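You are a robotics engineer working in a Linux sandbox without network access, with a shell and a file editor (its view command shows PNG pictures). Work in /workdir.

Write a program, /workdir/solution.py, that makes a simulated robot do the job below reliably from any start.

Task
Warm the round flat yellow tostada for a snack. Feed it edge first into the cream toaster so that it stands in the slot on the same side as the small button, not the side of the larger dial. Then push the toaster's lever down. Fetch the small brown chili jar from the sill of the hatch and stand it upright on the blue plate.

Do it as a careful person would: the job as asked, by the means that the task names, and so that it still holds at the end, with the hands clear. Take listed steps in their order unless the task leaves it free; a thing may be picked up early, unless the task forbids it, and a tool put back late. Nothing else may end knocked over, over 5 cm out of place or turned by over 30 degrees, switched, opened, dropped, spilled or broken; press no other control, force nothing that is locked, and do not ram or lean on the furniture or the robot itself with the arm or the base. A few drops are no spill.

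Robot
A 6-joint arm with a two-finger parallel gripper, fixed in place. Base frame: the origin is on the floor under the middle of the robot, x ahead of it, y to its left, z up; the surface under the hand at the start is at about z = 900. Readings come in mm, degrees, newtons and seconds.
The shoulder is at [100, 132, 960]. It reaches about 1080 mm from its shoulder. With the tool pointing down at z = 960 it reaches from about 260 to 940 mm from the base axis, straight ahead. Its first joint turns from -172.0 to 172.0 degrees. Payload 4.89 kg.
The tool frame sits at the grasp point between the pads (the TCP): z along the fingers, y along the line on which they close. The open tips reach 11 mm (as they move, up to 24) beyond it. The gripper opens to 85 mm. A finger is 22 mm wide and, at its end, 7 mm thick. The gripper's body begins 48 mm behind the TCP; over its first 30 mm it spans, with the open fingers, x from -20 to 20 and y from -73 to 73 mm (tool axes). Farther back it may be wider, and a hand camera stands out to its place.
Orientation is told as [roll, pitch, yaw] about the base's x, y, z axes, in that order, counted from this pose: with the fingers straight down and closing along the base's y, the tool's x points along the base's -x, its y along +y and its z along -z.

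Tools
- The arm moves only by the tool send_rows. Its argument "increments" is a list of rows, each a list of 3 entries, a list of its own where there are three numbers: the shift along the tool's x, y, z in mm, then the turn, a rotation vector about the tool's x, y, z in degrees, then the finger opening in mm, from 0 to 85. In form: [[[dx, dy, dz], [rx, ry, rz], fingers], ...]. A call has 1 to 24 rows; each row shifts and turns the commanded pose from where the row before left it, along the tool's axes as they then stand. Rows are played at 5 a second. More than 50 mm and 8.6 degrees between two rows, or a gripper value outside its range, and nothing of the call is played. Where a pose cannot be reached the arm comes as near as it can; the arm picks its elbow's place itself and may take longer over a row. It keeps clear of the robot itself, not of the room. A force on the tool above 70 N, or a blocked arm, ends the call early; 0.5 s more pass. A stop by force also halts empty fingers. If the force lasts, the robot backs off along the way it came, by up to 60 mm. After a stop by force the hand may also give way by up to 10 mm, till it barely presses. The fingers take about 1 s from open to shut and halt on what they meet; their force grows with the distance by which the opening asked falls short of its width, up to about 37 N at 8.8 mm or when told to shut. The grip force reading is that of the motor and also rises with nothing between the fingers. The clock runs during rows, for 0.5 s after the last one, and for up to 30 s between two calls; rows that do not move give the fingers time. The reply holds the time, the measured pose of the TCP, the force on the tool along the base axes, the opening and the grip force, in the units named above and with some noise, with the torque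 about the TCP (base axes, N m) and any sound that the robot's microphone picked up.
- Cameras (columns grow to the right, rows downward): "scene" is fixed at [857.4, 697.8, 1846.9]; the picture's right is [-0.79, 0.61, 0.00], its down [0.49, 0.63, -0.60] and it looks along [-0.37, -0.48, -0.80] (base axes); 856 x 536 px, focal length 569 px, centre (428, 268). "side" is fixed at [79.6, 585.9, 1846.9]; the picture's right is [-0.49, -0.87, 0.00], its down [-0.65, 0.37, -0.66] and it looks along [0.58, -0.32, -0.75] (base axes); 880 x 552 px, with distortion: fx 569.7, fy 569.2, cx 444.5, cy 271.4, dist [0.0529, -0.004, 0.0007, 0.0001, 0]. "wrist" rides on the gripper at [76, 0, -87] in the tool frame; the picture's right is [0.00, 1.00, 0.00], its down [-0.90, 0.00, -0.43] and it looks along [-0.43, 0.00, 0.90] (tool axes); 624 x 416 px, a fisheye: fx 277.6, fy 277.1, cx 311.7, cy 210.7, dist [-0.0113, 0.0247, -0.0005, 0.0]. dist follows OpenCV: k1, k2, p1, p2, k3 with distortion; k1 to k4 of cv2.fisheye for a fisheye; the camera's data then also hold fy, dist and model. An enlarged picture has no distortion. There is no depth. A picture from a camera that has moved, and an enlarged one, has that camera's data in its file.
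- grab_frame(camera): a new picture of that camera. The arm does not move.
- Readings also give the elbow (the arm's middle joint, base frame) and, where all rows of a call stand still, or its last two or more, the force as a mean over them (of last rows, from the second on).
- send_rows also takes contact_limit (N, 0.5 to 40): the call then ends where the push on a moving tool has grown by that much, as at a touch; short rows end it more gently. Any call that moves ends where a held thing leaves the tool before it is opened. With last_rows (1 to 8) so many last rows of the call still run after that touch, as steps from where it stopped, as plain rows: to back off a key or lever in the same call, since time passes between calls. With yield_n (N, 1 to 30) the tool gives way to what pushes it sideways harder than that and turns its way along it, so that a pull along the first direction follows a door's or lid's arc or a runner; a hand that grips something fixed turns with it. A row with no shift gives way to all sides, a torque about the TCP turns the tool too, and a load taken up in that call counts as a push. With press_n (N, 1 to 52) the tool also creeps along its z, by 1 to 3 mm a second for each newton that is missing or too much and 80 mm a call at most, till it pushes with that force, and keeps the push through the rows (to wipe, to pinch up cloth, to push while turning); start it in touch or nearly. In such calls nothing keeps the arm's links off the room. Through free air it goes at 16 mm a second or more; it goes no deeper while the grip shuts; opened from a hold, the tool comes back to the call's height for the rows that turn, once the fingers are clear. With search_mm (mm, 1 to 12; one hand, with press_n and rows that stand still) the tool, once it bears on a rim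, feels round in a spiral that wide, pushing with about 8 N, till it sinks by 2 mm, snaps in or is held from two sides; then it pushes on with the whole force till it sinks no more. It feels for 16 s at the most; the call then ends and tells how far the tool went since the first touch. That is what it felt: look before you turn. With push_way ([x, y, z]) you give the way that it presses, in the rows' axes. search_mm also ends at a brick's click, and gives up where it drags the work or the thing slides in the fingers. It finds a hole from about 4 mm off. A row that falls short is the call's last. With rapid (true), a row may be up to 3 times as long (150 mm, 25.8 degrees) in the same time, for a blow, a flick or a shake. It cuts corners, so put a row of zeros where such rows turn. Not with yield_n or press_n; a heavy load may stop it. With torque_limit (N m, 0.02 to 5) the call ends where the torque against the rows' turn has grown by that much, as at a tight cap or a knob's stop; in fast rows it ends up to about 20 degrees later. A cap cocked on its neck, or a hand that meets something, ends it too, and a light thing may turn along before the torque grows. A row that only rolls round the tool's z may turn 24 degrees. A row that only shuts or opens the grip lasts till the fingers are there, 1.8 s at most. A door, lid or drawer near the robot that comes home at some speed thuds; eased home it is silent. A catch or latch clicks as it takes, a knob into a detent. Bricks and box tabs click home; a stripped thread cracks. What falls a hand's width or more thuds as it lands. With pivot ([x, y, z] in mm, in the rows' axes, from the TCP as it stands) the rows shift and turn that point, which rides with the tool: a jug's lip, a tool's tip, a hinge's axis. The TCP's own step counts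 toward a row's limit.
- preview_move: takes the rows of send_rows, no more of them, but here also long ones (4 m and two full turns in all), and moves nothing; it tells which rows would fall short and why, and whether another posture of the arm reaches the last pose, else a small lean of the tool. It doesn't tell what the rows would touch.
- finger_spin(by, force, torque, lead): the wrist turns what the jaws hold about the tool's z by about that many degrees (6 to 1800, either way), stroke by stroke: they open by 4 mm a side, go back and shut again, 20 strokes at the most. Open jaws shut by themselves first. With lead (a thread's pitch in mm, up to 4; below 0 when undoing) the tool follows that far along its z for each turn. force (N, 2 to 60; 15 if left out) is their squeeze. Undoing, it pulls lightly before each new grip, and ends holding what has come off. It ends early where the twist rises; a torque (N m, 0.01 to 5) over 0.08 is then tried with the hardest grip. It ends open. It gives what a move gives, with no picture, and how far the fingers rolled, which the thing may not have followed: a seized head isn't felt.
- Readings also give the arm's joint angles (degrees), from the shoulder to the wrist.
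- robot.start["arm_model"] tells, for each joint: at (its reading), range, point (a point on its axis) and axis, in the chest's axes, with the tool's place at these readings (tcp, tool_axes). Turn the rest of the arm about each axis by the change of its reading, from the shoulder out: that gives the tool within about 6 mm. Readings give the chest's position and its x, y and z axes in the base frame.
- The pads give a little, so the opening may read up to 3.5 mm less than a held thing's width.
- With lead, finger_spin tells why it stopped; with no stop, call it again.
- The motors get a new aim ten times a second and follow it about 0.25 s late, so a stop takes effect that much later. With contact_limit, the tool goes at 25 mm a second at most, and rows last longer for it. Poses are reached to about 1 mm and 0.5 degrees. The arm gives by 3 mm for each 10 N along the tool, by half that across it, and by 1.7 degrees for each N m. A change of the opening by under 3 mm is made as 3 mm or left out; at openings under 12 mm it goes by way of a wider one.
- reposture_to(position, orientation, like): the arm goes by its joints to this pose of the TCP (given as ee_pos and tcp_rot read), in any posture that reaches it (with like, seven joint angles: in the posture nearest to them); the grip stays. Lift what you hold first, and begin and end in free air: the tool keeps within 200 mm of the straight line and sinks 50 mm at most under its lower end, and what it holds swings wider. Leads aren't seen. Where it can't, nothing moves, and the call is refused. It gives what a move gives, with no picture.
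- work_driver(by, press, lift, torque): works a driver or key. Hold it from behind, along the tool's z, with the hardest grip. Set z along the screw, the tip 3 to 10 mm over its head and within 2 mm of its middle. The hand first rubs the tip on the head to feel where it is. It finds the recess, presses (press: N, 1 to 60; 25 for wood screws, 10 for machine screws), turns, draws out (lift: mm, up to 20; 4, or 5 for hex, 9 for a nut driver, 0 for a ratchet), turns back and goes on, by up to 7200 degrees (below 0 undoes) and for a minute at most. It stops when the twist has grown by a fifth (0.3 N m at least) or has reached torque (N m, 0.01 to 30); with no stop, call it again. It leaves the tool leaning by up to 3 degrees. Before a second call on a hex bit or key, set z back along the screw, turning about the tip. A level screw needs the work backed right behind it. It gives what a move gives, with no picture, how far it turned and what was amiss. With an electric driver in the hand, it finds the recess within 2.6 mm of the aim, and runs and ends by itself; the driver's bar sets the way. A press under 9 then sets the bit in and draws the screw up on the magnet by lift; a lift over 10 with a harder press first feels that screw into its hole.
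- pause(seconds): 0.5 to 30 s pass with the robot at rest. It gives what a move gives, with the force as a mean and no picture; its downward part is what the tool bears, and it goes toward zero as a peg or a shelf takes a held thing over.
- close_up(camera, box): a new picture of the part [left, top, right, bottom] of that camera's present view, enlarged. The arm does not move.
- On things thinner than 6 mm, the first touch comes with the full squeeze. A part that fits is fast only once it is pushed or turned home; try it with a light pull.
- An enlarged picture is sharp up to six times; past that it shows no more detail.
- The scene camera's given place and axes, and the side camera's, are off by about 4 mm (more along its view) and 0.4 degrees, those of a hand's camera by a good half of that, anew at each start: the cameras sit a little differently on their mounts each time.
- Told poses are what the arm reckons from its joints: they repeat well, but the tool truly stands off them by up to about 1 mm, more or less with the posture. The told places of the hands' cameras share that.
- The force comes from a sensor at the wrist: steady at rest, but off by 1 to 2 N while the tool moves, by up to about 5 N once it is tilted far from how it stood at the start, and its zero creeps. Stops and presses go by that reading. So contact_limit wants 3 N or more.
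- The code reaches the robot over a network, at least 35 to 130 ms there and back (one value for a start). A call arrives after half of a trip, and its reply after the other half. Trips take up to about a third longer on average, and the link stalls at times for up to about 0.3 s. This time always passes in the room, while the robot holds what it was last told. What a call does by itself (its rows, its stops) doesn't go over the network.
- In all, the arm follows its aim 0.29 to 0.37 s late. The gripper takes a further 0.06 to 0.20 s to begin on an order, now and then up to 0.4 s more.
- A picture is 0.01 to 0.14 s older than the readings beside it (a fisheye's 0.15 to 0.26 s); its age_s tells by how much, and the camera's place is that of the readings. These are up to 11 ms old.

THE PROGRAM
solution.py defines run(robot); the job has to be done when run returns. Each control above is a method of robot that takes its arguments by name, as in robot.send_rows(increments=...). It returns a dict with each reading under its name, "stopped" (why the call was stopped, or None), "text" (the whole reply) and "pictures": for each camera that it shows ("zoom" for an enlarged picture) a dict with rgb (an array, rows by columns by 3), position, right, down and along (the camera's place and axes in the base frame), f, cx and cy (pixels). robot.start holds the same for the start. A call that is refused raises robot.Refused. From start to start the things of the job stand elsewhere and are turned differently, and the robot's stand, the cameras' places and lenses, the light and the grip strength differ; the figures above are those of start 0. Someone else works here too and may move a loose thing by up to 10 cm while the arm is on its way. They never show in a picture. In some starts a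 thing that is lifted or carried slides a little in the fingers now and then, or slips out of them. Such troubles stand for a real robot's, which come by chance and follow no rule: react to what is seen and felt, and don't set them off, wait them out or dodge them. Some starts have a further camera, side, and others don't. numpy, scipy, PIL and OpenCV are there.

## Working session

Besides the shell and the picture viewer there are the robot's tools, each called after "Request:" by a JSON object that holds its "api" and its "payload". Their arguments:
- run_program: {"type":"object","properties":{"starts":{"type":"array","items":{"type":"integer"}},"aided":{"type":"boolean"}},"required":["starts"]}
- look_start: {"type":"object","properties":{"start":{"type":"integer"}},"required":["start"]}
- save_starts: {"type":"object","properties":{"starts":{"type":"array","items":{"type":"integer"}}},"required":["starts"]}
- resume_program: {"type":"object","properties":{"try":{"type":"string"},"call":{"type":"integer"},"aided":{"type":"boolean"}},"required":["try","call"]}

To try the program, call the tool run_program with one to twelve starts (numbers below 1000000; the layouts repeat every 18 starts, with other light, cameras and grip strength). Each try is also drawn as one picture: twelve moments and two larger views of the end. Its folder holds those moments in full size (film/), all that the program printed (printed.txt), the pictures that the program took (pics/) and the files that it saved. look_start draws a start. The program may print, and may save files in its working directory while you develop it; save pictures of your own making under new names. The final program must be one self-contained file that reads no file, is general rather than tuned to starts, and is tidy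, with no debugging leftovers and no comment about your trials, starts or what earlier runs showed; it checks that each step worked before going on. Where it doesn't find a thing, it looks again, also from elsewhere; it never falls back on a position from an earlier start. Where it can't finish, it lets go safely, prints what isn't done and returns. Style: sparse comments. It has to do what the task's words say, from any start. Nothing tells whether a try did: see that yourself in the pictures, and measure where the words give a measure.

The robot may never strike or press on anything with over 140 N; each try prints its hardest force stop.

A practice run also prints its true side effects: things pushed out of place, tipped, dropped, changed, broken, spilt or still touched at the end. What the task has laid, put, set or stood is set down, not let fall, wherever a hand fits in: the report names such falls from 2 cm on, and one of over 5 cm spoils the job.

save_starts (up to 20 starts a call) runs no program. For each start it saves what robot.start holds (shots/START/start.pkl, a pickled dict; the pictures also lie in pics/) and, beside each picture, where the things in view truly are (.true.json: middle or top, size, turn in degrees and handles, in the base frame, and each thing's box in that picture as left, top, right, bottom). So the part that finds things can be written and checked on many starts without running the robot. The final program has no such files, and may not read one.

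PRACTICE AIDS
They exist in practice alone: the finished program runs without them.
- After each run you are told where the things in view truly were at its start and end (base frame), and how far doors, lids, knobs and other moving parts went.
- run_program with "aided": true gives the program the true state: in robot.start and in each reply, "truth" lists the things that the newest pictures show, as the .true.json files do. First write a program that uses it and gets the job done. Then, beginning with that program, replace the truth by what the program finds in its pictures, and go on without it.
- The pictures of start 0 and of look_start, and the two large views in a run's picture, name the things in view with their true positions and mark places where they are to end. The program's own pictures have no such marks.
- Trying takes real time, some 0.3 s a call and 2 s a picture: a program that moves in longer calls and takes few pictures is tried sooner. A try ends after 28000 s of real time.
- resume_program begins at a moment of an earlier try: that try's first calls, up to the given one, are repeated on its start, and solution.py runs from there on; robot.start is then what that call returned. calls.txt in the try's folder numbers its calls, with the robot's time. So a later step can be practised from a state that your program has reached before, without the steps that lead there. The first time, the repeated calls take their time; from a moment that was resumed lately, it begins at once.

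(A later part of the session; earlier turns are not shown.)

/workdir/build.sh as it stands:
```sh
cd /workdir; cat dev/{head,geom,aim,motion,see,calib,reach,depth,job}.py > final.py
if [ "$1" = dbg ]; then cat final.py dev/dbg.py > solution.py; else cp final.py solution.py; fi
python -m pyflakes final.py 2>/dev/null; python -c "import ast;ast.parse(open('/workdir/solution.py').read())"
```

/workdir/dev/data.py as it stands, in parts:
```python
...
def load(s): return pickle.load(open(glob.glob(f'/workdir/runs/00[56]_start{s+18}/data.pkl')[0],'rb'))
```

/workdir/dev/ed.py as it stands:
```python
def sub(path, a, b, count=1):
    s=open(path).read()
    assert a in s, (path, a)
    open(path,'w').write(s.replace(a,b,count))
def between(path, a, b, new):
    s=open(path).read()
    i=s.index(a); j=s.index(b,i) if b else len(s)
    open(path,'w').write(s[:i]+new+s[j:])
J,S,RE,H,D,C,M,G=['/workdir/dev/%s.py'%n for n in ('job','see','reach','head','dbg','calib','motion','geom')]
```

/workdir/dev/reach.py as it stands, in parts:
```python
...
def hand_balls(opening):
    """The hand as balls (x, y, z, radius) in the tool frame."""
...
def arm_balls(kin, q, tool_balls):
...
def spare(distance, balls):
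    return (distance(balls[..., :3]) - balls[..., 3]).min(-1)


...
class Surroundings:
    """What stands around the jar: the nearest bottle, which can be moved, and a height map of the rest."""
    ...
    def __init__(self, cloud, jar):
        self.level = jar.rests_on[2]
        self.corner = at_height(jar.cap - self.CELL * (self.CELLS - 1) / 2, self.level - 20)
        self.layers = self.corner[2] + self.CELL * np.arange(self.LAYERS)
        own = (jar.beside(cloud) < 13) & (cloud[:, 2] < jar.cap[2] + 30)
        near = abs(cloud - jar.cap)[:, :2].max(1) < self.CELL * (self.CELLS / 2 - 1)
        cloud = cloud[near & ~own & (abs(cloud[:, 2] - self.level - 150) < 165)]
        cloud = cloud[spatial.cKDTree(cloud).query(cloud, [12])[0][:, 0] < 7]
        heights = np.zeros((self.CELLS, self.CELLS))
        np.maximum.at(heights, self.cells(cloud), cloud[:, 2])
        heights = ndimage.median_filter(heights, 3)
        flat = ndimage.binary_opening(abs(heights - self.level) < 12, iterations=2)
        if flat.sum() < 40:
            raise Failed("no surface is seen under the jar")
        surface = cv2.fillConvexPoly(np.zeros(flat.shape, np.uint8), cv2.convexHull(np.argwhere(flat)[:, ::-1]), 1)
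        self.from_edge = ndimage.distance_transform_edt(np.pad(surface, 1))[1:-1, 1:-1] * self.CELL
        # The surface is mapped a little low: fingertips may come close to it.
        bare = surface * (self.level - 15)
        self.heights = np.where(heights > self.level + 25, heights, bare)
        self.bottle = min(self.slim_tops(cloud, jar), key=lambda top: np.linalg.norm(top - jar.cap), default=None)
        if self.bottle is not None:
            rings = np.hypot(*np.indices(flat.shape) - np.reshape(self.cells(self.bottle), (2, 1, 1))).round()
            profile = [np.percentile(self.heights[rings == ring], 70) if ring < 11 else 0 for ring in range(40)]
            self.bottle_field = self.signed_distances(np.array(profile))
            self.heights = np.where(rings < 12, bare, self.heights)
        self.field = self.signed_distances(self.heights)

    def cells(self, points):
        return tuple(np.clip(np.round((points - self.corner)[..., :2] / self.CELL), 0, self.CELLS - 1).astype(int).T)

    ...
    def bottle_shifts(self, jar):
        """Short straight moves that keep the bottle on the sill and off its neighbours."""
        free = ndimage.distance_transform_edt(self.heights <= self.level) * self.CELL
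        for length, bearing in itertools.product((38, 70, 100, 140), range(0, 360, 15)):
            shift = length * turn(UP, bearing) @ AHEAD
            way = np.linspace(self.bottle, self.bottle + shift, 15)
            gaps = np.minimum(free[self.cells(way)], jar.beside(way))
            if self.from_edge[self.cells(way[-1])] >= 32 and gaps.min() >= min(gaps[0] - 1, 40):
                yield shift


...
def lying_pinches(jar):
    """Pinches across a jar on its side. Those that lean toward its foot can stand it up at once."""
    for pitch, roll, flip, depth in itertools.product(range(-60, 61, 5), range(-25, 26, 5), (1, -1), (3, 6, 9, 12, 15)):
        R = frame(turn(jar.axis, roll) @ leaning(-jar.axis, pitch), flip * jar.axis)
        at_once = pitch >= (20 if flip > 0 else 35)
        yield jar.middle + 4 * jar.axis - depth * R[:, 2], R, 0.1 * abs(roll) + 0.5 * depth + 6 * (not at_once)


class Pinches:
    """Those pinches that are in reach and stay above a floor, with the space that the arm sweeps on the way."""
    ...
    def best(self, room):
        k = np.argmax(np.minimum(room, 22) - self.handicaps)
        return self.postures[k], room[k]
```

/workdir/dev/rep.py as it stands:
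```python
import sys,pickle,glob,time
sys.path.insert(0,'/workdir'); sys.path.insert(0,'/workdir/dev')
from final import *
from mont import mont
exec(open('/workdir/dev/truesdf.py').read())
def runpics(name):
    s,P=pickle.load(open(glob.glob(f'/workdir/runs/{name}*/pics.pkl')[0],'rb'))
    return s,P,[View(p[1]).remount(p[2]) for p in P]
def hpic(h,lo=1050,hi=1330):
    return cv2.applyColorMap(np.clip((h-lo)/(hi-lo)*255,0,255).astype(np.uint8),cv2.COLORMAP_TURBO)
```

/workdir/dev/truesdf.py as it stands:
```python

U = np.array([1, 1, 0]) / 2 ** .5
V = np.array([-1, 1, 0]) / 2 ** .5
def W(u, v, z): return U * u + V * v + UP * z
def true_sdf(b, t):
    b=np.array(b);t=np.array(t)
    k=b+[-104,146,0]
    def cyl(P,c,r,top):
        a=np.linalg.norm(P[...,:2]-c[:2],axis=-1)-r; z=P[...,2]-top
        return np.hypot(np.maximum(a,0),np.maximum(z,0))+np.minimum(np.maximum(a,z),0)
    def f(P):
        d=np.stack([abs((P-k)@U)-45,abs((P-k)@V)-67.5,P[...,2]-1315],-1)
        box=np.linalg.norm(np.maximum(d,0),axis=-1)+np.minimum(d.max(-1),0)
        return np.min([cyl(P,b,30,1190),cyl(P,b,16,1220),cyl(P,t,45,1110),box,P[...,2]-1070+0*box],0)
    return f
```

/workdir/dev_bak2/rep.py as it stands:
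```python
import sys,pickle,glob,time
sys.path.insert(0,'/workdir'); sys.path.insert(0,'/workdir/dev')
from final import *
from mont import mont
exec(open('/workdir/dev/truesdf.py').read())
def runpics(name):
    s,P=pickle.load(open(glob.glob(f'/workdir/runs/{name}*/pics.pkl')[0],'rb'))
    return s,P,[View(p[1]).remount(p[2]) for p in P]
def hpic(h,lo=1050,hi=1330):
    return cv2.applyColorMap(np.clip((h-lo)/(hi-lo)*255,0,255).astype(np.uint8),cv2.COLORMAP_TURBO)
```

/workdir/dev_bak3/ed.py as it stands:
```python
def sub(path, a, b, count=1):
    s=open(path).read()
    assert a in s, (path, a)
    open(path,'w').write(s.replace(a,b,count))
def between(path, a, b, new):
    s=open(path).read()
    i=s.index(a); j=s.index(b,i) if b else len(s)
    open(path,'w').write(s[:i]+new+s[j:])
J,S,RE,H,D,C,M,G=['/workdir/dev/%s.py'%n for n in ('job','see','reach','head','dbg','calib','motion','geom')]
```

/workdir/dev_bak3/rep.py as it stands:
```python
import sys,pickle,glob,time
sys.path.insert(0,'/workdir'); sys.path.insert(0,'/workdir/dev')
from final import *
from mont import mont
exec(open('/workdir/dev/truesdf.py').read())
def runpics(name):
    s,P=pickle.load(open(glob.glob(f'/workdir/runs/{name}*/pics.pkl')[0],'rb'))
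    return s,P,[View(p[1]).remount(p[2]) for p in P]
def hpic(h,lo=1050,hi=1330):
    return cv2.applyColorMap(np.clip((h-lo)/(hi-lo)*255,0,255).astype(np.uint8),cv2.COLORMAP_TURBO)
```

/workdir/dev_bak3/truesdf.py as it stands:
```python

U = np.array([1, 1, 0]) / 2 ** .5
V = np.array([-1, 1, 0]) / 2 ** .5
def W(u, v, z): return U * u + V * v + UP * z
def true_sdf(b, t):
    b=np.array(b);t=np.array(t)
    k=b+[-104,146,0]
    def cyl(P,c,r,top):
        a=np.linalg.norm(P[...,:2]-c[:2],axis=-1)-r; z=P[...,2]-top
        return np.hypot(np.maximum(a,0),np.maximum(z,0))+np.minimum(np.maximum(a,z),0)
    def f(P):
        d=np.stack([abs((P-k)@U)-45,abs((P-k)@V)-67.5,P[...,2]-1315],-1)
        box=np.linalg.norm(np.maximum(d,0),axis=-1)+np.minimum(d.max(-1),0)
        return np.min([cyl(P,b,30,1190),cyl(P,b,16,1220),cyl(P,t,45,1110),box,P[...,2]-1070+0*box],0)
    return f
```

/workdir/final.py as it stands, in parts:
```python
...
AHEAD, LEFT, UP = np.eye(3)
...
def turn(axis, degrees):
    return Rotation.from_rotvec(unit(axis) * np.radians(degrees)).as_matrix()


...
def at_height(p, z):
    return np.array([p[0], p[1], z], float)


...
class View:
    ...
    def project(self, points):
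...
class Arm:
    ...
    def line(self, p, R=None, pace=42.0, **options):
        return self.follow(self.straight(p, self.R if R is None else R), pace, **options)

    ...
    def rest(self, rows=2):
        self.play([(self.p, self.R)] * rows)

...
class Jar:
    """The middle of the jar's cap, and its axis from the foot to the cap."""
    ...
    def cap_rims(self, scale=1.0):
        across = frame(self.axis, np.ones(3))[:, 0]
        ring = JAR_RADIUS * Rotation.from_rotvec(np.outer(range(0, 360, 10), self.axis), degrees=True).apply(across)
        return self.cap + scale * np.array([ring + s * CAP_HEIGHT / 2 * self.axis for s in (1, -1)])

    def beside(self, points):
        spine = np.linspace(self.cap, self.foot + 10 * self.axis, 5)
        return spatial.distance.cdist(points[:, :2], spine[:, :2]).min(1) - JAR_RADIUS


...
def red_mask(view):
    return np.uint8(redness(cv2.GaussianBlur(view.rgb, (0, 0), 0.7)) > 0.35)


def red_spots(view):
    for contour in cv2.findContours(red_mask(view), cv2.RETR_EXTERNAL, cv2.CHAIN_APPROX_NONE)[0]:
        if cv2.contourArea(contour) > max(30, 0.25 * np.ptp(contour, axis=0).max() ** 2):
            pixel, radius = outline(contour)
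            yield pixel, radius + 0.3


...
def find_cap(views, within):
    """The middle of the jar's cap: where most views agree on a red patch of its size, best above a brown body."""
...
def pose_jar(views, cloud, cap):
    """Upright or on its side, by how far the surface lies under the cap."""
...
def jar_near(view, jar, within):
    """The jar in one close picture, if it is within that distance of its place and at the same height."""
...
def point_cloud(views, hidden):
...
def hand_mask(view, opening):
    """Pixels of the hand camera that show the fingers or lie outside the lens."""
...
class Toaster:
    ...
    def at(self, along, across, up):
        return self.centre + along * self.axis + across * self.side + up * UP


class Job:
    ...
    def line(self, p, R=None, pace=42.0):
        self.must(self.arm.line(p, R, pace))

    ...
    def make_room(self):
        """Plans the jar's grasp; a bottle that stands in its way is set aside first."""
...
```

Request:
{"api": "run_program", "payload": {"starts": [63,64,65,66,67,68,69,70,71,72,73,74], "aided": false}}

```text
start 63: the program ran to its end; ended at 229 s after 126 calls; force stops 0; side effects: none; picture: runs/021_start63/film.png
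truly, at the start (base frame, mm): dry tostada middle [660.0, -115.0, 902.0], turned -69.0 degrees; toaster lever middle [849.0, 29.0, 1026.0], slid to -0.0 (shut 0.0, open 76.0); chili jar middle [641.0, 747.0, 1107.0], turned 30.0 degrees; lunch plate middle [630.0, 156.0, 912.0], turned 139.0 degrees
truly, at the end (base frame, mm): dry tostada middle [835.0, 67.0, 1002.0], turned 55.0 degrees; toaster lever middle [849.0, 29.0, 951.0], slid to 75.4 (shut 0.0, open 76.0); chili jar middle [630.0, 155.0, 942.0], turned 26.0 degrees; lunch plate middle [630.0, 156.0, 912.0], turned 139.0 degrees
truly, parts that move: toaster lever slides from 0 (shut) to 76 (open) mm: -0 at the start, -0 to 76 on the way, 75.4 at the end; toaster browning dial turns from 0 (shut) to 250 (open) degrees: 100 at the start, 100 to 100 on the way, 100 at the end; toaster cancel button slides from 0 (shut) to 2 (open) mm: -0 at the start, -0 to -0 on the way, -0 at the end; top school drawer slides from 0 (shut) to 400 (open) mm: 0 at the start, 0 to 0 on the way, 0 at the end; top baking drawer slides from 0 (shut) to 400 (open) mm: 0 at the start, 0 to 0 on the way, 0 at the end
move_bottle@160 ; make_room@160 room 17; push_lever@178 ; sd 0/nan pick_jar@199 ; carry_off@204 ; place_jar@222 ;

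start 64: the program ran to its end; ended at 223 s after 125 calls; force stops 0; side effects: none; picture: runs/021_start64/film.png
truly, at the start (base frame, mm): dry tostada middle [746.0, -169.0, 902.0], turned -74.0 degrees; toaster lever middle [849.0, 29.0, 1026.0], slid to -0.0 (shut 0.0, open 76.0); chili jar middle [622.0, 752.0, 1107.0], turned -73.0 degrees; lunch plate middle [466.0, 125.0, 912.0], turned -45.0 degrees
truly, at the end (base frame, mm): dry tostada middle [843.0, 74.0, 1001.0], turned 56.0 degrees; toaster lever middle [849.0, 29.0, 951.0], slid to 75.4 (shut 0.0, open 76.0); chili jar middle [464.0, 126.0, 942.0], turned -83.0 degrees; lunch plate middle [466.0, 125.0, 912.0], turned -45.0 degrees
truly, parts that move: toaster lever slides from 0 (shut) to 76 (open) mm: -0 at the start, -0 to 76 on the way, 75.4 at the end; toaster browning dial turns from 0 (shut) to 250 (open) degrees: 100 at the start, 100 to 100 on the way, 100 at the end; toaster cancel button slides from 0 (shut) to 2 (open) mm: -0 at the start, -0 to -0 on the way, -0 at the end; top school drawer slides from 0 (shut) to 400 (open) mm: 0 at the start, 0 to 0 on the way, 0 at the end; top baking drawer slides from 0 (shut) to 400 (open) mm: 0 at the start, 0 to 0 on the way, 0 at the end
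make_room@131 room 23; push_lever@157 ; make_room@176 room 18; sd 2/nan pick_jar@193 ; carry_off@197 ; place_jar@216 ;

start 65: the program ran to its end; ended at 213 s after 124 calls; force stops 0; side effects: none; picture: runs/021_start65/film.png
truly, at the start (base frame, mm): dry tostada middle [644.0, -122.0, 902.0], turned -153.0 degrees; toaster lever middle [885.0, 64.0, 1026.0], slid to -0.0 (shut 0.0, open 76.0); chili jar middle [696.0, 742.0, 1107.0], turned -146.0 degrees; lunch plate middle [657.0, 193.0, 912.0], turned 149.0 degrees
truly, at the end (base frame, mm): dry tostada middle [890.0, 109.0, 1000.0], turned -149.0 degrees; toaster lever middle [885.0, 64.0, 951.0], slid to 75.4 (shut 0.0, open 76.0); chili jar middle [658.0, 189.0, 942.0], turned -136.0 degrees; lunch plate middle [657.0, 193.0, 912.0], turned 149.0 degrees
truly, parts that move: toaster lever slides from 0 (shut) to 76 (open) mm: -0 at the start, -0 to 76 on the way, 75.4 at the end; toaster cancel button slides from 0 (shut) to 2 (open) mm: -0 at the start, -0 to -0 on the way, -0 at the end; toaster browning dial turns from 0 (shut) to 250 (open) degrees: 100 at the start, 100 to 100 on the way, 100 at the end; top school drawer slides from 0 (shut) to 400 (open) mm: 0 at the start, 0 to 0 on the way, 0 at the end; top baking drawer slides from 0 (shut) to 400 (open) mm: 0 at the start, 0 to 0 on the way, 0 at the end
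move_bottle@147 ; make_room@147 room 21; push_lever@165 ; sd 4/nan pick_jar@184 ; carry_off@188 ; place_jar@206 ;

start 66: the program ran to its end; ended at 206 s after 123 calls; force stops 0; side effects: none; picture: runs/021_start66/film.png
truly, at the start (base frame, mm): dry tostada middle [677.0, -183.0, 902.0], turned 43.0 degrees; toaster lever middle [885.0, 64.0, 1026.0], slid to -0.0 (shut 0.0, open 76.0); chili jar middle [699.0, 728.0, 1107.0], turned 46.0 degrees; lunch plate middle [663.0, 216.0, 912.0], turned -103.0 degrees
truly, at the end (base frame, mm): dry tostada middle [882.0, 105.0, 1001.0], turned 36.0 degrees; toaster lever middle [885.0, 64.0, 951.0], slid to 75.5 (shut 0.0, open 76.0); chili jar middle [665.0, 214.0, 942.0], turned 56.0 degrees; lunch plate middle [663.0, 216.0, 912.0], turned -103.0 degrees
truly, parts that move: toaster lever slides from 0 (shut) to 76 (open) mm: -0 at the start, -0 to 75.5 on the way, 75.5 at the end; toaster cancel button slides from 0 (shut) to 2 (open) mm: -0 at the start, -0 to -0 on the way, -0 at the end; toaster browning dial turns from 0 (shut) to 250 (open) degrees: 100 at the start, 100 to 100 on the way, 100 at the end; top school drawer slides from 0 (shut) to 400 (open) mm: 0 at the start, 0 to 0 on the way, 0 at the end; top baking drawer slides from 0 (shut) to 400 (open) mm: 0 at the start, 0 to 0 on the way, 0 at the end
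move_bottle@141 ; make_room@141 room 11; push_lever@162 ; sd 4/nan pick_jar@178 ; carry_off@182 ; place_jar@200 ;

start 67: the program ran to its end; ended at 217 s after 126 calls; force stops 0; side effects: none; picture: runs/021_start67/film.png
truly, at the start (base frame, mm): dry tostada middle [795.0, -158.0, 902.0], turned -24.0 degrees; left toaster slot top [887.0, 106.0, 1020.0], turned 45.0 degrees; toaster lever middle [885.0, 64.0, 1026.0], slid to -0.0 (shut 0.0, open 76.0); chili jar middle [706.0, 754.0, 1107.0], turned 89.0 degrees; lunch plate middle [554.0, 139.0, 912.0], turned 72.0 degrees
truly, at the end (base frame, mm): dry tostada middle [876.0, 105.0, 1001.0], turned 49.0 degrees; toaster lever middle [885.0, 64.0, 951.0], slid to 75.4 (shut 0.0, open 76.0); chili jar middle [553.0, 139.0, 942.0], turned 79.0 degrees; lunch plate middle [554.0, 139.0, 912.0], turned 72.0 degrees
truly, parts that move: toaster lever slides from 0 (shut) to 76 (open) mm: -0 at the start, -0 to 75.4 on the way, 75.4 at the end; toaster browning dial turns from 0 (shut) to 250 (open) degrees: 100 at the start, 100 to 100 on the way, 100 at the end; toaster cancel button slides from 0 (shut) to 2 (open) mm: -0 at the start, -0 to -0 on the way, -0 at the end; top school drawer slides from 0 (shut) to 400 (open) mm: 0 at the start, 0 to 0 on the way, 0 at the end; top baking drawer slides from 0 (shut) to 400 (open) mm: 0 at the start, 0 to 0 on the way, 0 at the end
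move_bottle@154 ; make_room@154 room 20; push_lever@170 ; sd -2/nan pick_jar@190 ; carry_off@194 ; place_jar@213 ;

start 68: the program ran to its end; ended at 189 s after 111 calls; force stops 0; side effects: none; picture: runs/021_start68/film.png
truly, at the start (base frame, mm): dry tostada middle [566.0, -243.0, 902.0], turned 61.0 degrees; toaster lever middle [849.0, -42.0, 1026.0], slid to -0.0 (shut 0.0, open 76.0); chili jar middle [487.0, 599.0, 1107.0], turned -45.0 degrees; lunch plate middle [612.0, 105.0, 912.0], turned -107.0 degrees
truly, at the end (base frame, mm): dry tostada middle [854.0, -1.0, 1002.0], turned 76.0 degrees; toaster lever middle [849.0, -42.0, 951.0], slid to 75.4 (shut 0.0, open 76.0); chili jar middle [614.0, 98.0, 942.0], turned -49.0 degrees; lunch plate middle [612.0, 105.0, 912.0], turned -107.0 degrees
truly, parts that move: toaster lever slides from 0 (shut) to 76 (open) mm: -0 at the start, -0 to 76 on the way, 75.4 at the end; toaster browning dial turns from 0 (shut) to 250 (open) degrees: 100 at the start, 100 to 100 on the way, 100 at the end; toaster cancel button slides from 0 (shut) to 2 (open) mm: -0 at the start, -0 to -0 on the way, -0 at the end; top school drawer slides from 0 (shut) to 400 (open) mm: 0 at the start, 0 to 0 on the way, 0 at the end; top baking drawer slides from 0 (shut) to 400 (open) mm: 0 at the start, 0 to 0 on the way, 0 at the end
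make_room@115 room 17; push_lever@142 ; sd 2/nan pick_jar@160 ; carry_off@165 ; place_jar@182 ;

start 69: the program ran to its end; ended at 522 s after 271 calls; force stops 0; side effects: chili jar was let fall 4 cm into its place; picture: runs/021_start69/film.png
truly, at the start (base frame, mm): dry tostada middle [713.0, -179.0, 902.0], turned 31.0 degrees; toaster lever middle [849.0, 29.0, 1026.0], slid to -0.0 (shut 0.0, open 76.0); chili jar middle [502.0, 684.0, 1107.0], turned 47.0 degrees; lunch plate middle [590.0, 155.0, 912.0], turned 40.0 degrees
truly, at the end (base frame, mm): dry tostada middle [840.0, 76.0, 1076.0], turned 35.0 degrees; toaster lever middle [849.0, 29.0, 1026.0], slid to -0.0 (shut 0.0, open 76.0); chili jar middle [501.0, 689.0, 1107.0], turned 43.0 degrees; lunch plate middle [590.0, 155.0, 912.0], turned 40.0 degrees; black wooden block middle [468.0, 805.0, 1197.0], turned 135.0 degrees; vinegar bottle middle [611.0, 658.0, 1145.0], turned -46.0 degrees; yellow tin middle [700.0, 601.0, 1090.0], turned 135.0 degrees
truly, parts that move: toaster lever slides from 0 (shut) to 76 (open) mm: -0 at the start, -0 to 76 on the way, -0 at the end; toaster browning dial turns from 0 (shut) to 250 (open) degrees: 100 at the start, 100 to 100 on the way, 100 at the end; toaster cancel button slides from 0 (shut) to 2 (open) mm: -0 at the start, -0 to -0 on the way, -0 at the end; top school drawer slides from 0 (shut) to 400 (open) mm: 0 at the start, 0 to 0 on the way, 0 at the end; top baking drawer slides from 0 (shut) to 400 (open) mm: 0 at the start, 0 to 0 on the way, 0 at the end
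move_bottle@166 ; make_room@166 room 15; push_lever@184 ; !pick_jar@202 stopped in row 10: the held thing left the tool; the com; make_room@212 room 14; make_room@228 room 13; make_room@244 room 14; !pick_jar@254 the jar is not between the fingers; make_room@263 room 14; make_room@280 room 14; make_room@296 room 14; !pick_jar@307 the jar is not between the fingers; make_room@316 room 14; make_room@332 room 14; make_room@349 room 14; !pick_jar@360 the jar is not between the fingers; make_room@369 room 14; make_room@385 room 14; make_room@402 room 14; !pick_jar@412 the jar is not between the fingers; make_room@421 room 14; make_room@438 room 14; make_room@454 room 14; !pick_jar@465 the jar is not between the fingers; make_room@474 room 13; make_room@490 room 14; make_room@506 room 14; !pick_jar@517 the jar is not between the fingers; Not done: the jar is not on the plate (the jar is not between the fingers).

start 70: the program ran to its end; ended at 225 s after 128 calls; force stops 0; side effects: none; picture: runs/021_start70/film.png
truly, at the start (base frame, mm): dry tostada middle [715.0, -131.0, 902.0], turned 140.0 degrees; toaster lever middle [885.0, 64.0, 1026.0], slid to -0.0 (shut 0.0, open 76.0); chili jar middle [692.0, 760.0, 1107.0], turned -107.0 degrees; lunch plate middle [637.0, 262.0, 912.0], turned -50.0 degrees
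truly, at the end (base frame, mm): dry tostada middle [888.0, 95.0, 1002.0], turned -138.0 degrees; toaster lever middle [885.0, 64.0, 951.0], slid to 75.4 (shut 0.0, open 76.0); chili jar middle [637.0, 261.0, 942.0], turned -103.0 degrees; lunch plate middle [637.0, 262.0, 912.0], turned -50.0 degrees
truly, parts that move: toaster lever slides from 0 (shut) to 76 (open) mm: -0 at the start, -0 to 76 on the way, 75.4 at the end; toaster cancel button slides from 0 (shut) to 2 (open) mm: -0 at the start, -0 to -0 on the way, -0 at the end; toaster browning dial turns from 0 (shut) to 250 (open) degrees: 100 at the start, 100 to 100 on the way, 100 at the end; top school drawer slides from 0 (shut) to 400 (open) mm: 0 at the start, 0 to 0 on the way, 0 at the end; top baking drawer slides from 0 (shut) to 400 (open) mm: 0 at the start, 0 to 0 on the way, 0 at the end
move_bottle@159 ; make_room@159 room 18; push_lever@176 ; sd 0/nan pick_jar@197 ; carry_off@201 ; place_jar@219 ;

start 71: the program ran to its end; ended at 199 s after 120 calls; force stops 0; side effects: none; picture: runs/021_start71/film.png
truly, at the start (base frame, mm): dry tostada middle [660.0, -187.0, 902.0], turned -7.0 degrees; toaster lever middle [849.0, 29.0, 1026.0], slid to -0.0 (shut 0.0, open 76.0); chili jar middle [626.0, 670.0, 1107.0], turned 47.0 degrees; lunch plate middle [621.0, 187.0, 912.0], turned -95.0 degrees; toaster cancel button middle [753.0, -25.0, 938.0], slid to -0.0 (shut 0.0, open 2.0)
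truly, at the end (base frame, mm): dry tostada middle [851.0, 71.0, 999.0], turned 43.0 degrees; toaster lever middle [849.0, 29.0, 951.0], slid to 75.4 (shut 0.0, open 76.0); chili jar middle [623.0, 184.0, 942.0], turned 66.0 degrees; lunch plate middle [621.0, 187.0, 912.0], turned -95.0 degrees; plastic cup middle [873.0, 357.0, 1140.0], turned 135.0 degrees; art brush middle [992.0, 217.0, 1208.0], turned 135.0 degrees; art brush middle [977.0, 274.0, 1208.0], turned 134.0 degrees; toaster cancel button middle [753.0, -25.0, 938.0], slid to -0.0 (shut 0.0, open 2.0); toaster middle [871.0, 51.0, 995.0], turned -45.0 degrees; toaster browning dial middle [793.0, -70.0, 938.0], turned to 100.0 degrees (shut 0.0, open 250.0)
truly, parts that move: toaster lever slides from 0 (shut) to 76 (open) mm: -0 at the start, -0 to 76 on the way, 75.4 at the end; toaster cancel button slides from 0 (shut) to 2 (open) mm: -0 at the start, -0 to -0 on the way, -0 at the end; toaster browning dial turns from 0 (shut) to 250 (open) degrees: 100 at the start, 100 to 100 on the way, 100 at the end; top school drawer slides from 0 (shut) to 400 (open) mm: 0 at the start, 0 to 0 on the way, 0 at the end; top baking drawer slides from 0 (shut) to 400 (open) mm: 0 at the start, 0 to 0 on the way, 0 at the end
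make_room@124 room 24; push_lever@155 ; sd 2/nan pick_jar@172 ; carry_off@176 ; place_jar@194 ;

start 72: the program ran to its end; ended at 210 s after 121 calls; force stops 0; side effects: none; picture: runs/021_start72/film.png
truly, at the start (base frame, mm): dry tostada middle [665.0, -40.0, 902.0], turned 40.0 degrees; toaster lever middle [849.0, 29.0, 1026.0], slid to -0.0 (shut 0.0, open 76.0); chili jar middle [547.0, 640.0, 1107.0], turned -81.0 degrees; lunch plate middle [572.0, 182.0, 912.0], turned 149.0 degrees
truly, at the end (base frame, mm): dry tostada middle [844.0, 64.0, 1000.0], turned 35.0 degrees; toaster lever middle [849.0, 29.0, 951.0], slid to 75.4 (shut 0.0, open 76.0); chili jar middle [570.0, 178.0, 942.0], turned -80.0 degrees; lunch plate middle [572.0, 182.0, 912.0], turned 149.0 degrees
truly, parts that move: toaster lever slides from 0 (shut) to 76 (open) mm: -0 at the start, -0 to 75.5 on the way, 75.4 at the end; toaster cancel button slides from 0 (shut) to 2 (open) mm: -0 at the start, -0 to -0 on the way, -0 at the end; toaster browning dial turns from 0 (shut) to 250 (open) degrees: 100 at the start, 100 to 100 on the way, 100 at the end; top baking drawer slides from 0 (shut) to 400 (open) mm: 0 at the start, 0 to 0 on the way, 0 at the end; top school drawer slides from 0 (shut) to 400 (open) mm: 0 at the start, 0 to 0 on the way, 0 at the end
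make_room@138 room 22; push_lever@166 ; sd 2/nan pick_jar@183 ; carry_off@187 ; place_jar@205 ;

start 73: the program ran to its end; ended at 192 s after 111 calls; force stops 0; side effects: none; picture: runs/021_start73/film.png
truly, at the start (base frame, mm): dry tostada middle [450.0, -71.0, 902.0], turned -134.0 degrees; toaster lever middle [849.0, -42.0, 1026.0], slid to -0.0 (shut 0.0, open 76.0); chili jar middle [677.0, 636.0, 1107.0], turned -28.0 degrees; lunch plate middle [622.0, 103.0, 912.0], turned 54.0 degrees; plastic cup middle [873.0, 286.0, 1140.0], turned 135.0 degrees
truly, at the end (base frame, mm): dry tostada middle [856.0, -4.0, 1001.0], turned -120.0 degrees; toaster lever middle [849.0, -42.0, 951.0], slid to 75.5 (shut 0.0, open 76.0); chili jar middle [622.0, 101.0, 942.0], turned -28.0 degrees; lunch plate middle [622.0, 103.0, 912.0], turned 54.0 degrees; plastic cup middle [873.0, 286.0, 1140.0], turned 135.0 degrees
truly, parts that move: toaster lever slides from 0 (shut) to 76 (open) mm: -0 at the start, -0 to 76 on the way, 75.5 at the end; toaster cancel button slides from 0 (shut) to 2 (open) mm: -0 at the start, -0 to -0 on the way, -0 at the end; toaster browning dial turns from 0 (shut) to 250 (open) degrees: 100 at the start, 100 to 100 on the way, 100 at the end; top baking drawer slides from 0 (shut) to 400 (open) mm: 0 at the start, 0 to 0 on the way, 0 at the end; top school drawer slides from 0 (shut) to 400 (open) mm: 0 at the start, 0 to 0 on the way, 0 at the end
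make_room@116 room 23; push_lever@148 ; sd 2/nan pick_jar@166 ; carry_off@170 ; place_jar@188 ;

start 74: the program ran to its end; ended at 390 s after 247 calls; force stops 0; side effects: chili jar o1 tipped; chili jar was let fall 3 cm into its place; picture: runs/021_start74/film.png
truly, at the start (base frame, mm): dry tostada middle [709.0, -93.0, 902.0], turned 58.0 degrees; left toaster slot top [887.0, 106.0, 1020.0], turned 45.0 degrees; toaster lever middle [885.0, 64.0, 1026.0], slid to -0.0 (shut 0.0, open 76.0); chili jar middle [598.0, 663.0, 1107.0], turned 140.0 degrees; lunch plate middle [692.0, 223.0, 912.0], turned -72.0 degrees
truly, at the end (base frame, mm): dry tostada middle [890.0, 118.0, 1072.0], turned -23.0 degrees; left toaster slot top [887.0, 106.0, 1020.0], turned 45.0 degrees; toaster lever middle [885.0, 64.0, 1026.0], slid to -0.0 (shut 0.0, open 76.0); chili jar middle [582.0, 712.0, 1093.0], turned -177.0 degrees; lunch plate middle [692.0, 223.0, 912.0], turned -72.0 degrees; vinegar bottle middle [529.0, 692.0, 1145.0], turned -45.0 degrees; black wooden block middle [425.0, 838.0, 1197.0], turned 135.0 degrees
truly, parts that move: toaster lever slides from 0 (shut) to 76 (open) mm: -0 at the start, -0 to 76 on the way, -0 at the end; toaster cancel button slides from 0 (shut) to 2 (open) mm: -0 at the start, -0 to -0 on the way, -0 at the end; toaster browning dial turns from 0 (shut) to 250 (open) degrees: 100 at the start, 100 to 100 on the way, 100 at the end; top school drawer slides from 0 (shut) to 400 (open) mm: 0 at the start, 0 to 0 on the way, 0 at the end; top baking drawer slides from 0 (shut) to 400 (open) mm: 0 at the start, 0 to 0 on the way, 0 at the end
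make_room@129 room 22; push_lever@159 ; !pick_jar@176 stopped in row 9: the held thing left the tool; the comm; move_bottle@203 ; !make_room@203 there is no room for the hand at the jar; !survey@226 the jar is not seen from above; !survey@267 the jar is not seen from above; !survey@307 the jar is not seen from above; !survey@347 the jar is not seen from above; !survey@388 the jar is not seen from above; Not done: the jar is not on the plate (the jar is not seen from above).
```

```bash
cd /workdir && cat > /tmp/a.py <<'E'
exec(open('/workdir/dev/rep.py').read())
s,P,W=runpics('021_start69')
idx=[i for i,p in enumerate(P) if p[0][-1:]==['pick_jar']]
print(idx,[P[i][0] for i in range(idx[0],idx[0]+5)])
ims=[]
for i in idx[:4]:
    im=W[i].rgb.copy(); im[red_mask(W[i])>0]=(255,0,255)
    for c,col in ((np.array([501,689,1136.]),(0,255,0)),):
        for x in W[i].project(Jar(c).cap_rims()).reshape(-1,2): cv2.circle(im,tuple(np.int32(x)),1,col,-1)
    j=jar_near(W[i],Jar(np.array([501,689,1136.])),50)
    print(i,P[i][3],j and j.cap.round(1),[(a.round(),round(b,1)) for a,b in red_spots(W[i])])
    ims.append(np.hstack([W[i].rgb[60:330,190:440],im[60:330,190:440]]))
cv2.imwrite('/tmp/a.png',cv2.cvtColor(np.vstack([np.hstack(ims[:2]),np.hstack(ims[2:])]),cv2.COLOR_RGB2BGR))
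E
python3 /tmp/a.py
```

```text
[21, 23, 24, 25, 26, 27, 29, 30, 31, 32, 33, 35, 36, 37, 38, 39, 41, 42, 43, 44, 45, 47, 48, 49, 50, 51, 53, 54, 55, 56, 57] [['pick_jar'], [], ['pick_jar'], ['pick_jar'], ['pick_jar']]
21 [ 493.4  677.5 1166.9] [ 500.5  681.5 1136. ] [(array([303., 219.]), np.float64(43.4))]
23 [ 492.1  682.4 1164.4] None [(array([200., 241.]), np.float64(8.9))]
24 [ 414.5  585.7 1401.1] [ 500.6  690.  1136. ] [(array([294., 180.]), np.float64(16.9)), (array([587.,  58.]), np.float64(5.7)), (array([580.,  47.]), np.float64(4.1)), (array([128.,   6.]), np.float64(8.6))]
25 [ 492.   682.5 1165.1] None [(array([201., 239.]), np.float64(9.2))]
```

View /tmp/a.png

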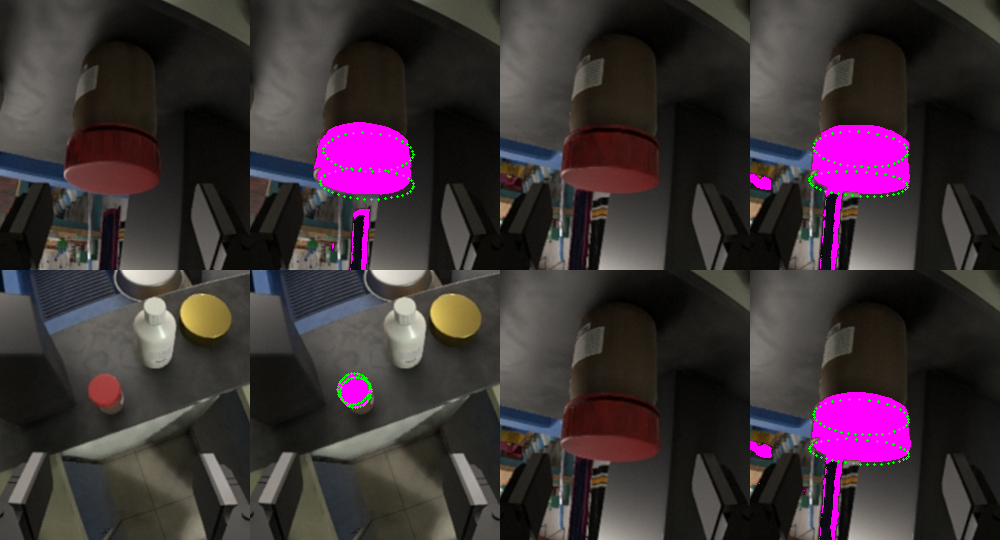

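```bash
cd /workdir && cat > /tmp/a.py <<'E'
exec(open('/workdir/dev/rep.py').read())
s,P,W=runpics('021_start74')
print([(i,p[0][-1:]) for i,p in enumerate(P) if i>16][:32])
idx=[i for i,p in enumerate(P) if p[0][-1:]==['survey']]
ims=[W[i].rgb for i in (idx[5],idx[7],idx[10],idx[12])]
cv2.imwrite('/tmp/a.png',cv2.cvtColor(np.vstack([np.hstack(ims[:2]),np.hstack(ims[2:])]),cv2.COLOR_RGB2BGR))
for g in (idx[5:10],idx[10:15]):
    views=[W[i] for i in g]
    print([v.pos.round() for v in views][2])
    cap=find_cap(views,lambda p:np.linalg.norm(p-[582,712,1093])<200); print(cap)
    print([[ (a.round().tolist(),round(b,1)) for a,b in red_spots(v) if np.linalg.norm(a-v.project(np.array([582,712,1093.])))<50] for v in views])
E
python3 /tmp/a.py; grep -vE "t=" runs/021_start74/log.txt | tr '\n' ';' | cut -c1-900
```

```text
[(17, ['survey']), (18, ['survey']), (19, ['survey']), (20, ['push_lever']), (21, ['pick_jar']), (22, []), (23, ['survey']), (24, ['survey']), (25, ['survey']), (26, ['survey']), (27, ['survey']), (28, ['survey']), (29, ['survey']), (30, ['survey']), (31, ['survey']), (32, ['survey']), (33, ['survey']), (34, ['survey']), (35, ['survey']), (36, ['survey']), (37, ['survey']), (38, ['survey']), (39, ['survey']), (40, ['survey']), (41, ['survey']), (42, ['survey']), (43, ['survey']), (44, ['survey']), (45, ['survey']), (46, ['survey']), (47, ['survey']), (48, ['survey'])]
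[ 517.  561. 1522.]
[ 582.75448075  742.28264307 1103.4087154 ]
[[([206.0, 164.0], np.float64(8.1))], [([209.0, 207.0], np.float64(11.0))], [([245.0, 180.0], np.float64(9.9))], [([285.0, 155.0], np.float64(8.5))], [([255.0, 128.0], np.float64(5.2))]]
[ 481.  596. 1480.]
None
[[([227.0, 133.0], np.float64(7.8))], [([229.0, 182.0], np.float64(11.3))], [([274.0, 150.0], np.float64(9.1))], [([317.0, 125.0], np.float64(9.1))], []]
look_round@24 [ 0.7 -1.5 -5.3 -0.3  0.2  0. ];study_toaster@36 ;study_edge@40 ;slide_to_edge@66 ;pick_tostada@83 ;feed_tostada@109 ;survey@129 ;make_room@129 room 22;push_lever@159 ;!pick_jar@176 stopped in row 9: the held thing left the tool; the commanded pose is now the measured one;survey@203 ;move_bottle@203 ;!make_room@203 there is no room for the hand at the jar;!survey@226 the jar is not seen from above;!survey@267 the jar is not seen from above;!survey@307 the jar is not seen from above;!survey@347 the jar is not seen from above;!survey@388 the jar is not seen from above;tidy_up@389 ;
```

View /tmp/a.png

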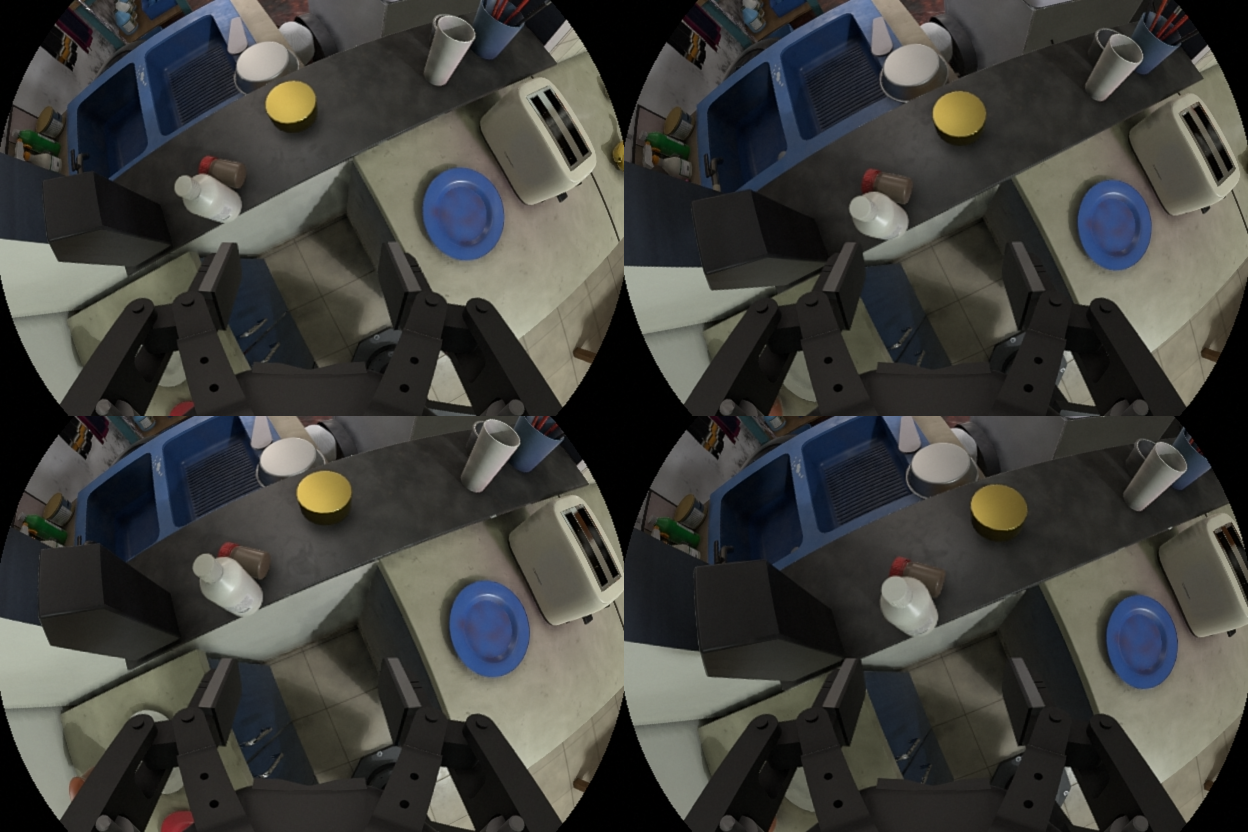

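```bash
cd /workdir && cat > /tmp/a.py <<'E'
exec(open('/workdir/dev/rep.py').read())
s,P,W=runpics('021_start74')
class R_: 
    def __init__(s,st): s.start=st
views=W[23:28]
cap=find_cap(views,lambda p:np.linalg.norm(p-[582,712,1093])<200)
cloud=point_cloud(views,hand_mask(views[0],68.))
jar=pose_jar(views,cloud,cap); print(jar.middle,jar.axis)
j=Job(R_(s)); j.jar=jar; j.around=a=Surroundings(cloud,jar); print('bottle',a.bottle,a.level)
pin=Pinches(j.kin,lying_pinches(jar),68.,a.level+3); rest=spare(a.to_rest,pin.balls); print(len(rest),rest.max(), np.minimum(rest,spare(a.to_bottle,pin.balls)).max())
for sh in a.bottle_shifts(jar): print(sh.round(), pin.best(np.minimum(rest, spare(a.to_bottle, pin.balls - [*sh, 0])))[1].round())
im=hpic(a.heights,1000,1330); im[a.heights==0]=0
def px(p): i,j=a.cells(np.array(p,float)); return (int(j),int(i))
cv2.line(im,px(jar.top),px(jar.foot),(255,255,255),3)
if a.bottle is not None: cv2.circle(im,px(a.bottle),7,(0,255,255),1)
cv2.imwrite('/tmp/a.png',cv2.resize(im[::-1,::-1],(500,500),interpolation=0))
E
python3 /tmp/a.py
```

```text
[ 585.28199729  713.39299683 1094.47684503] [-0.08715574  0.9961947   0.        ]
bottle [ 531.18026427  692.96566342 1217.30535753] 1071.476845027994
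330 33.87088465492843 -28.74339677690819
```

View /tmp/a.png

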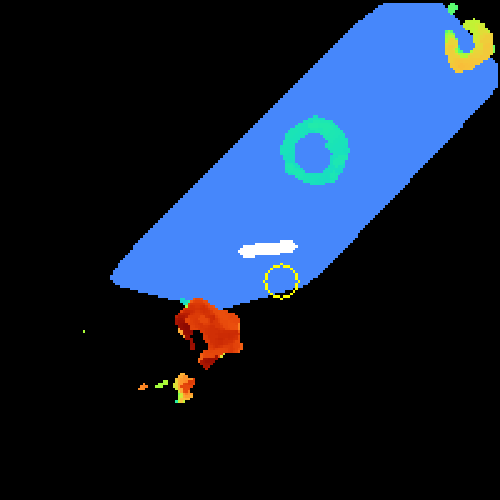

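```bash
cd /workdir && cat > /tmp/b.py <<'E'
exec(open('/workdir/dev/rep.py').read())
out=pickle.load(open('/tmp/clouds.pkl','rb'))
ims=[]
def band(cells):
    def spans(yaw):
        return np.percentile(cells @ turn(UP, yaw)[:2, :2], [0.5, 99.5], axis=0)
    yaw = min(range(180), key=lambda yaw: np.ptp(spans(yaw)[:, 0]))
    return yaw, spans(yaw)
for k,(s,cloud,cap,tr) in out.items():
    a=Surroundings(cloud,Jar(cap)); self=a
    cl = cloud[(abs(cloud - cap)[:, :2].max(1) < 396) & (abs(cloud[:, 2] - self.level - 150) < 165)]
    cl = cl[spatial.cKDTree(cl).query(cl, [12])[0][:, 0] < 7]
    heights = np.zeros((self.CELLS, self.CELLS)); np.maximum.at(heights, self.cells(cl), cl[:, 2]); heights = ndimage.median_filter(heights, 3)
    flat = ndimage.binary_opening(abs(heights - self.level) < 12, iterations=2)
    im=hpic(heights,1000,1330); im[heights==0]=0; im[flat]=255
    h=np.array(tr['toaster lever']['handles'][0])
    P=a.corner[:2]+4*np.argwhere(flat)-h[:2]
    yaw,sp=band(P); print(k%18,yaw,sp.T.round().ravel(),end=' | ')
    ims.append(im[::-1,::-1])
cv2.imwrite('/tmp/a.png',np.vstack([np.hstack(ims[k:k+6]) for k in (0,6,12)]))
E
python3 /tmp/b.py
```

```text
9 47 [297. 529. 123. 930.] | 10 44 [278. 512. 171. 946.] | 11 45 [285. 517. 157. 947.] | 12 47 [300. 524. 126. 932.] | 13 45 [287. 513. 154. 957.] | 14 45 [283. 509. 182. 966.] | 15 45 [288. 517. 195. 947.] | 16 45 [285. 520. 161. 956.] | 17 44 [277. 512. 168. 918.] | 0 45 [286. 518. 109. 969.] | 1 47 [293. 525. 101. 756.] | 2 44 [281. 513.  95. 886.] | 3 45 [286. 518. 210. 888.] | 4 46 [286. 521. 142. 799.] | 5 44 [276. 514. 148. 762.] | 6 46 [291. 522. 115. 740.] | 7 46 [290. 523. 214. 960.] | 8 45 [281. 516. -64. 779.] | 
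```

View /tmp/a.png

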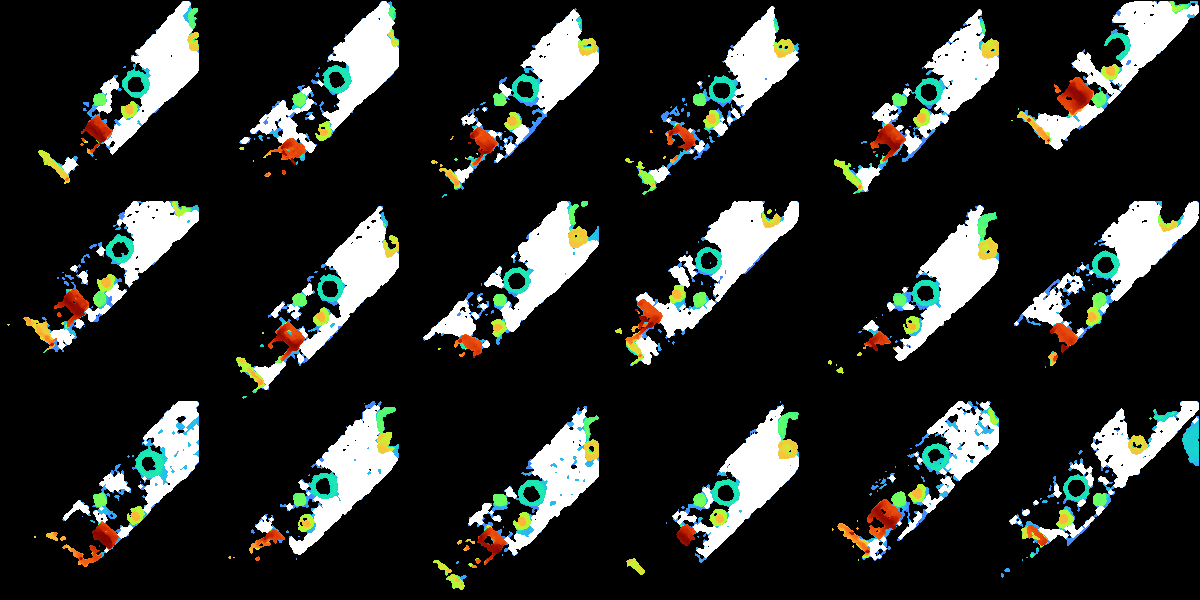

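```bash
cd /workdir && cat > /tmp/e.py <<'E'
exec(open('/workdir/dev/ed.py').read())
between(RE,"        surface = cv2.fillConvexPoly","        # The surface is mapped",'''        # The surface is taken to run on behind the things that stand on it.
        middle, sides, angle = cv2.minAreaRect(np.argwhere(flat).astype(np.float32))
        across = turn(UP, angle)[:2, np.argmin(sides)]
        self.from_edge = (min(sides) / 2 - abs((np.dstack(np.indices(flat.shape)) - middle) @ across)) * self.CELL
''')
sub(RE,"bare = surface * (self.level - 15)","bare = (self.from_edge >= 0) * (self.level - 15)")
sub(RE,"self.from_edge[self.cells(way[-1])] >= 32","self.from_edge[self.cells(way[-1])] >= 34")
E
python3 /tmp/e.py; bash build.sh dbg; cat > /tmp/b.py <<'E'
exec(open('/workdir/dev/rep.py').read())
out=pickle.load(open('/tmp/clouds.pkl','rb'))
for k,(s,cloud,cap,tr) in out.items():
    a=Surroundings(cloud,Jar(cap)); h=np.array(tr['toaster lever']['handles'][0])
    print(k%18,[[round(a.from_edge[a.cells(h+u*U+v*V)]) for u in (280,505)] for v in (450,750)],end=' ')
E
python3 /tmp/b.py; cat > /tmp/mc.py <<'E'
exec(open('/workdir/dev/rep.py').read())
import collections
out=pickle.load(open('/tmp/clouds.pkl','rb'))
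class R_: 
    def __init__(s,st): s.start=st
rng=np.random.default_rng(int(sys.argv[1])); N=int(sys.argv[2]); mode=sys.argv[3]; res=collections.Counter()
for k,(s,cloud,cap,tr) in out.items():
    h=np.array(tr['toaster lever']['handles'][0],float); b=np.array(tr['vinegar bottle']['centre'],float); tin=h+418*U+510*V
    blk=np.array(tr['black wooden block']['centre'],float)
    def free(P):
        d=np.stack([abs((P-blk)@U)-45,abs((P-blk)@V)-67.5],-1)
        return min(np.linalg.norm((P-b)[:,:2],axis=1).min()-30,np.linalg.norm((P-tin)[:,:2],axis=1).min()-45,np.linalg.norm(np.maximum(d,0),axis=1).min())
    base=cloud[~((Jar(cap).beside(cloud)<13)&(cloud[:,2]<cap[2]+30))]
    line=[]
    for n in range(N):
        while 1:
            ax=turn(UP,rng.uniform(0,360))@AHEAD
            if mode=='lie': jar=Jar(at_height(cap+rng.uniform(20,60)*ax+rng.normal(0,25)*np.cross(UP,ax)+29*ax,1093),ax); P=np.linspace(jar.foot+8*ax,jar.cap,5)
            else: jar=Jar(cap+rng.uniform(20,100)*ax); P=jar.cap[None]
            if free(P)>23 and 292<(jar.middle-h)@U<495: break
        j=Job(R_(s)); j.jar=jar; j.around=a=Surroundings(base,jar); j.carry_low=lambda q,sh:None
        try:
            j.make_room(); room=spare(a.distance,arm_balls(j.kin,j.jar_grasp,hand_balls(getattr(j,'opening',68)))); r='ok' if room>2 else 'tight'
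        except Failed as e: r=str(e)[:14]; room=np.nan
        res[r]+=1; res['moves%d'%len(j.set_aside)]+=1
        if r!='ok': line.append('%s(%.0f,%.0f,%.0f°)m%d r%.0f'%(r[:8],(jar.middle-h)@U,(jar.middle-h)@V,np.degrees(np.arctan2(ax@V,ax@U)),len(j.set_aside),room))
    if line: print(k%18,'b(%.0f,%.0f)'%((b-h)@U,(b-h)@V),*line)
print(res)
E
echo; time python3 /tmp/mc.py 0 5 lie
```

```text
9 [[1, 12], [7, 5]] 10 [[-3, 16], [-6, 19]] 11 [[-6, 17], [-6, 17]] 12 [[-1, 8], [7, 1]] 13 [[-3, 15], [-8, 20]] 14 [[1, 14], [3, 11]] 15 [[-6, 17], [-6, 17]] 16 [[-3, 17], [-3, 17]] 17 [[-3, 18], [-4, 20]] 0 [[0, 20], [0, 20]] 1 [[5, 11], [20, -2]] 2 [[-3, 20], [-8, 25]] 3 [[-3, 17], [-3, 17]] 4 [[5, 12], [16, 4]] 5 [[-3, 20], [-6, 23]] 6 [[4, 10], [14, -1]] 7 [[0, 14], [0, 14]] 8 [[2, 20], [-5, 27]] 
9 b(368,599) there is(434,678,173°)m0 rnan there is(446,676,177°)m0 rnan
11 b(369,638) it is ou(488,598,-70°)m0 rnan it is ou(490,578,-57°)m0 rnan
12 b(368,619) tight(452,662,144°)m1 r2
13 b(368,602) it is ou(478,646,70°)m0 rnan it is ou(484,589,-59°)m0 rnan it is ou(492,638,95°)m0 rnan there is(454,664,125°)m0 rnan it is ou(475,587,-75°)m0 rnan
14 b(368,597) it is ou(311,763,69°)m0 rnan
16 b(368,614) tight(464,664,165°)m1 r-2 it is ou(459,667,113°)m0 rnan
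1 b(368,640) there is(485,562,-30°)m0 rnan
3 b(313,695) tight(438,781,130°)m0 r-1
6 b(368,599) there is(493,568,-50°)m0 rnan tight(450,607,162°)m0 r-1
7 b(368,665) tight(428,725,9°)m1 r-5 there is(433,727,-43°)m1 rnan there is(468,739,44°)m1 rnan there is(452,753,17°)m1 rnan
Counter({'ok': 69, 'moves0': 50, 'moves1': 38, 'there is no ro': 8, 'it is out of r': 8, 'tight': 5, 'moves2': 2})
real	2m0.273s
user	1m52.570s
sys	0m7.366s
```

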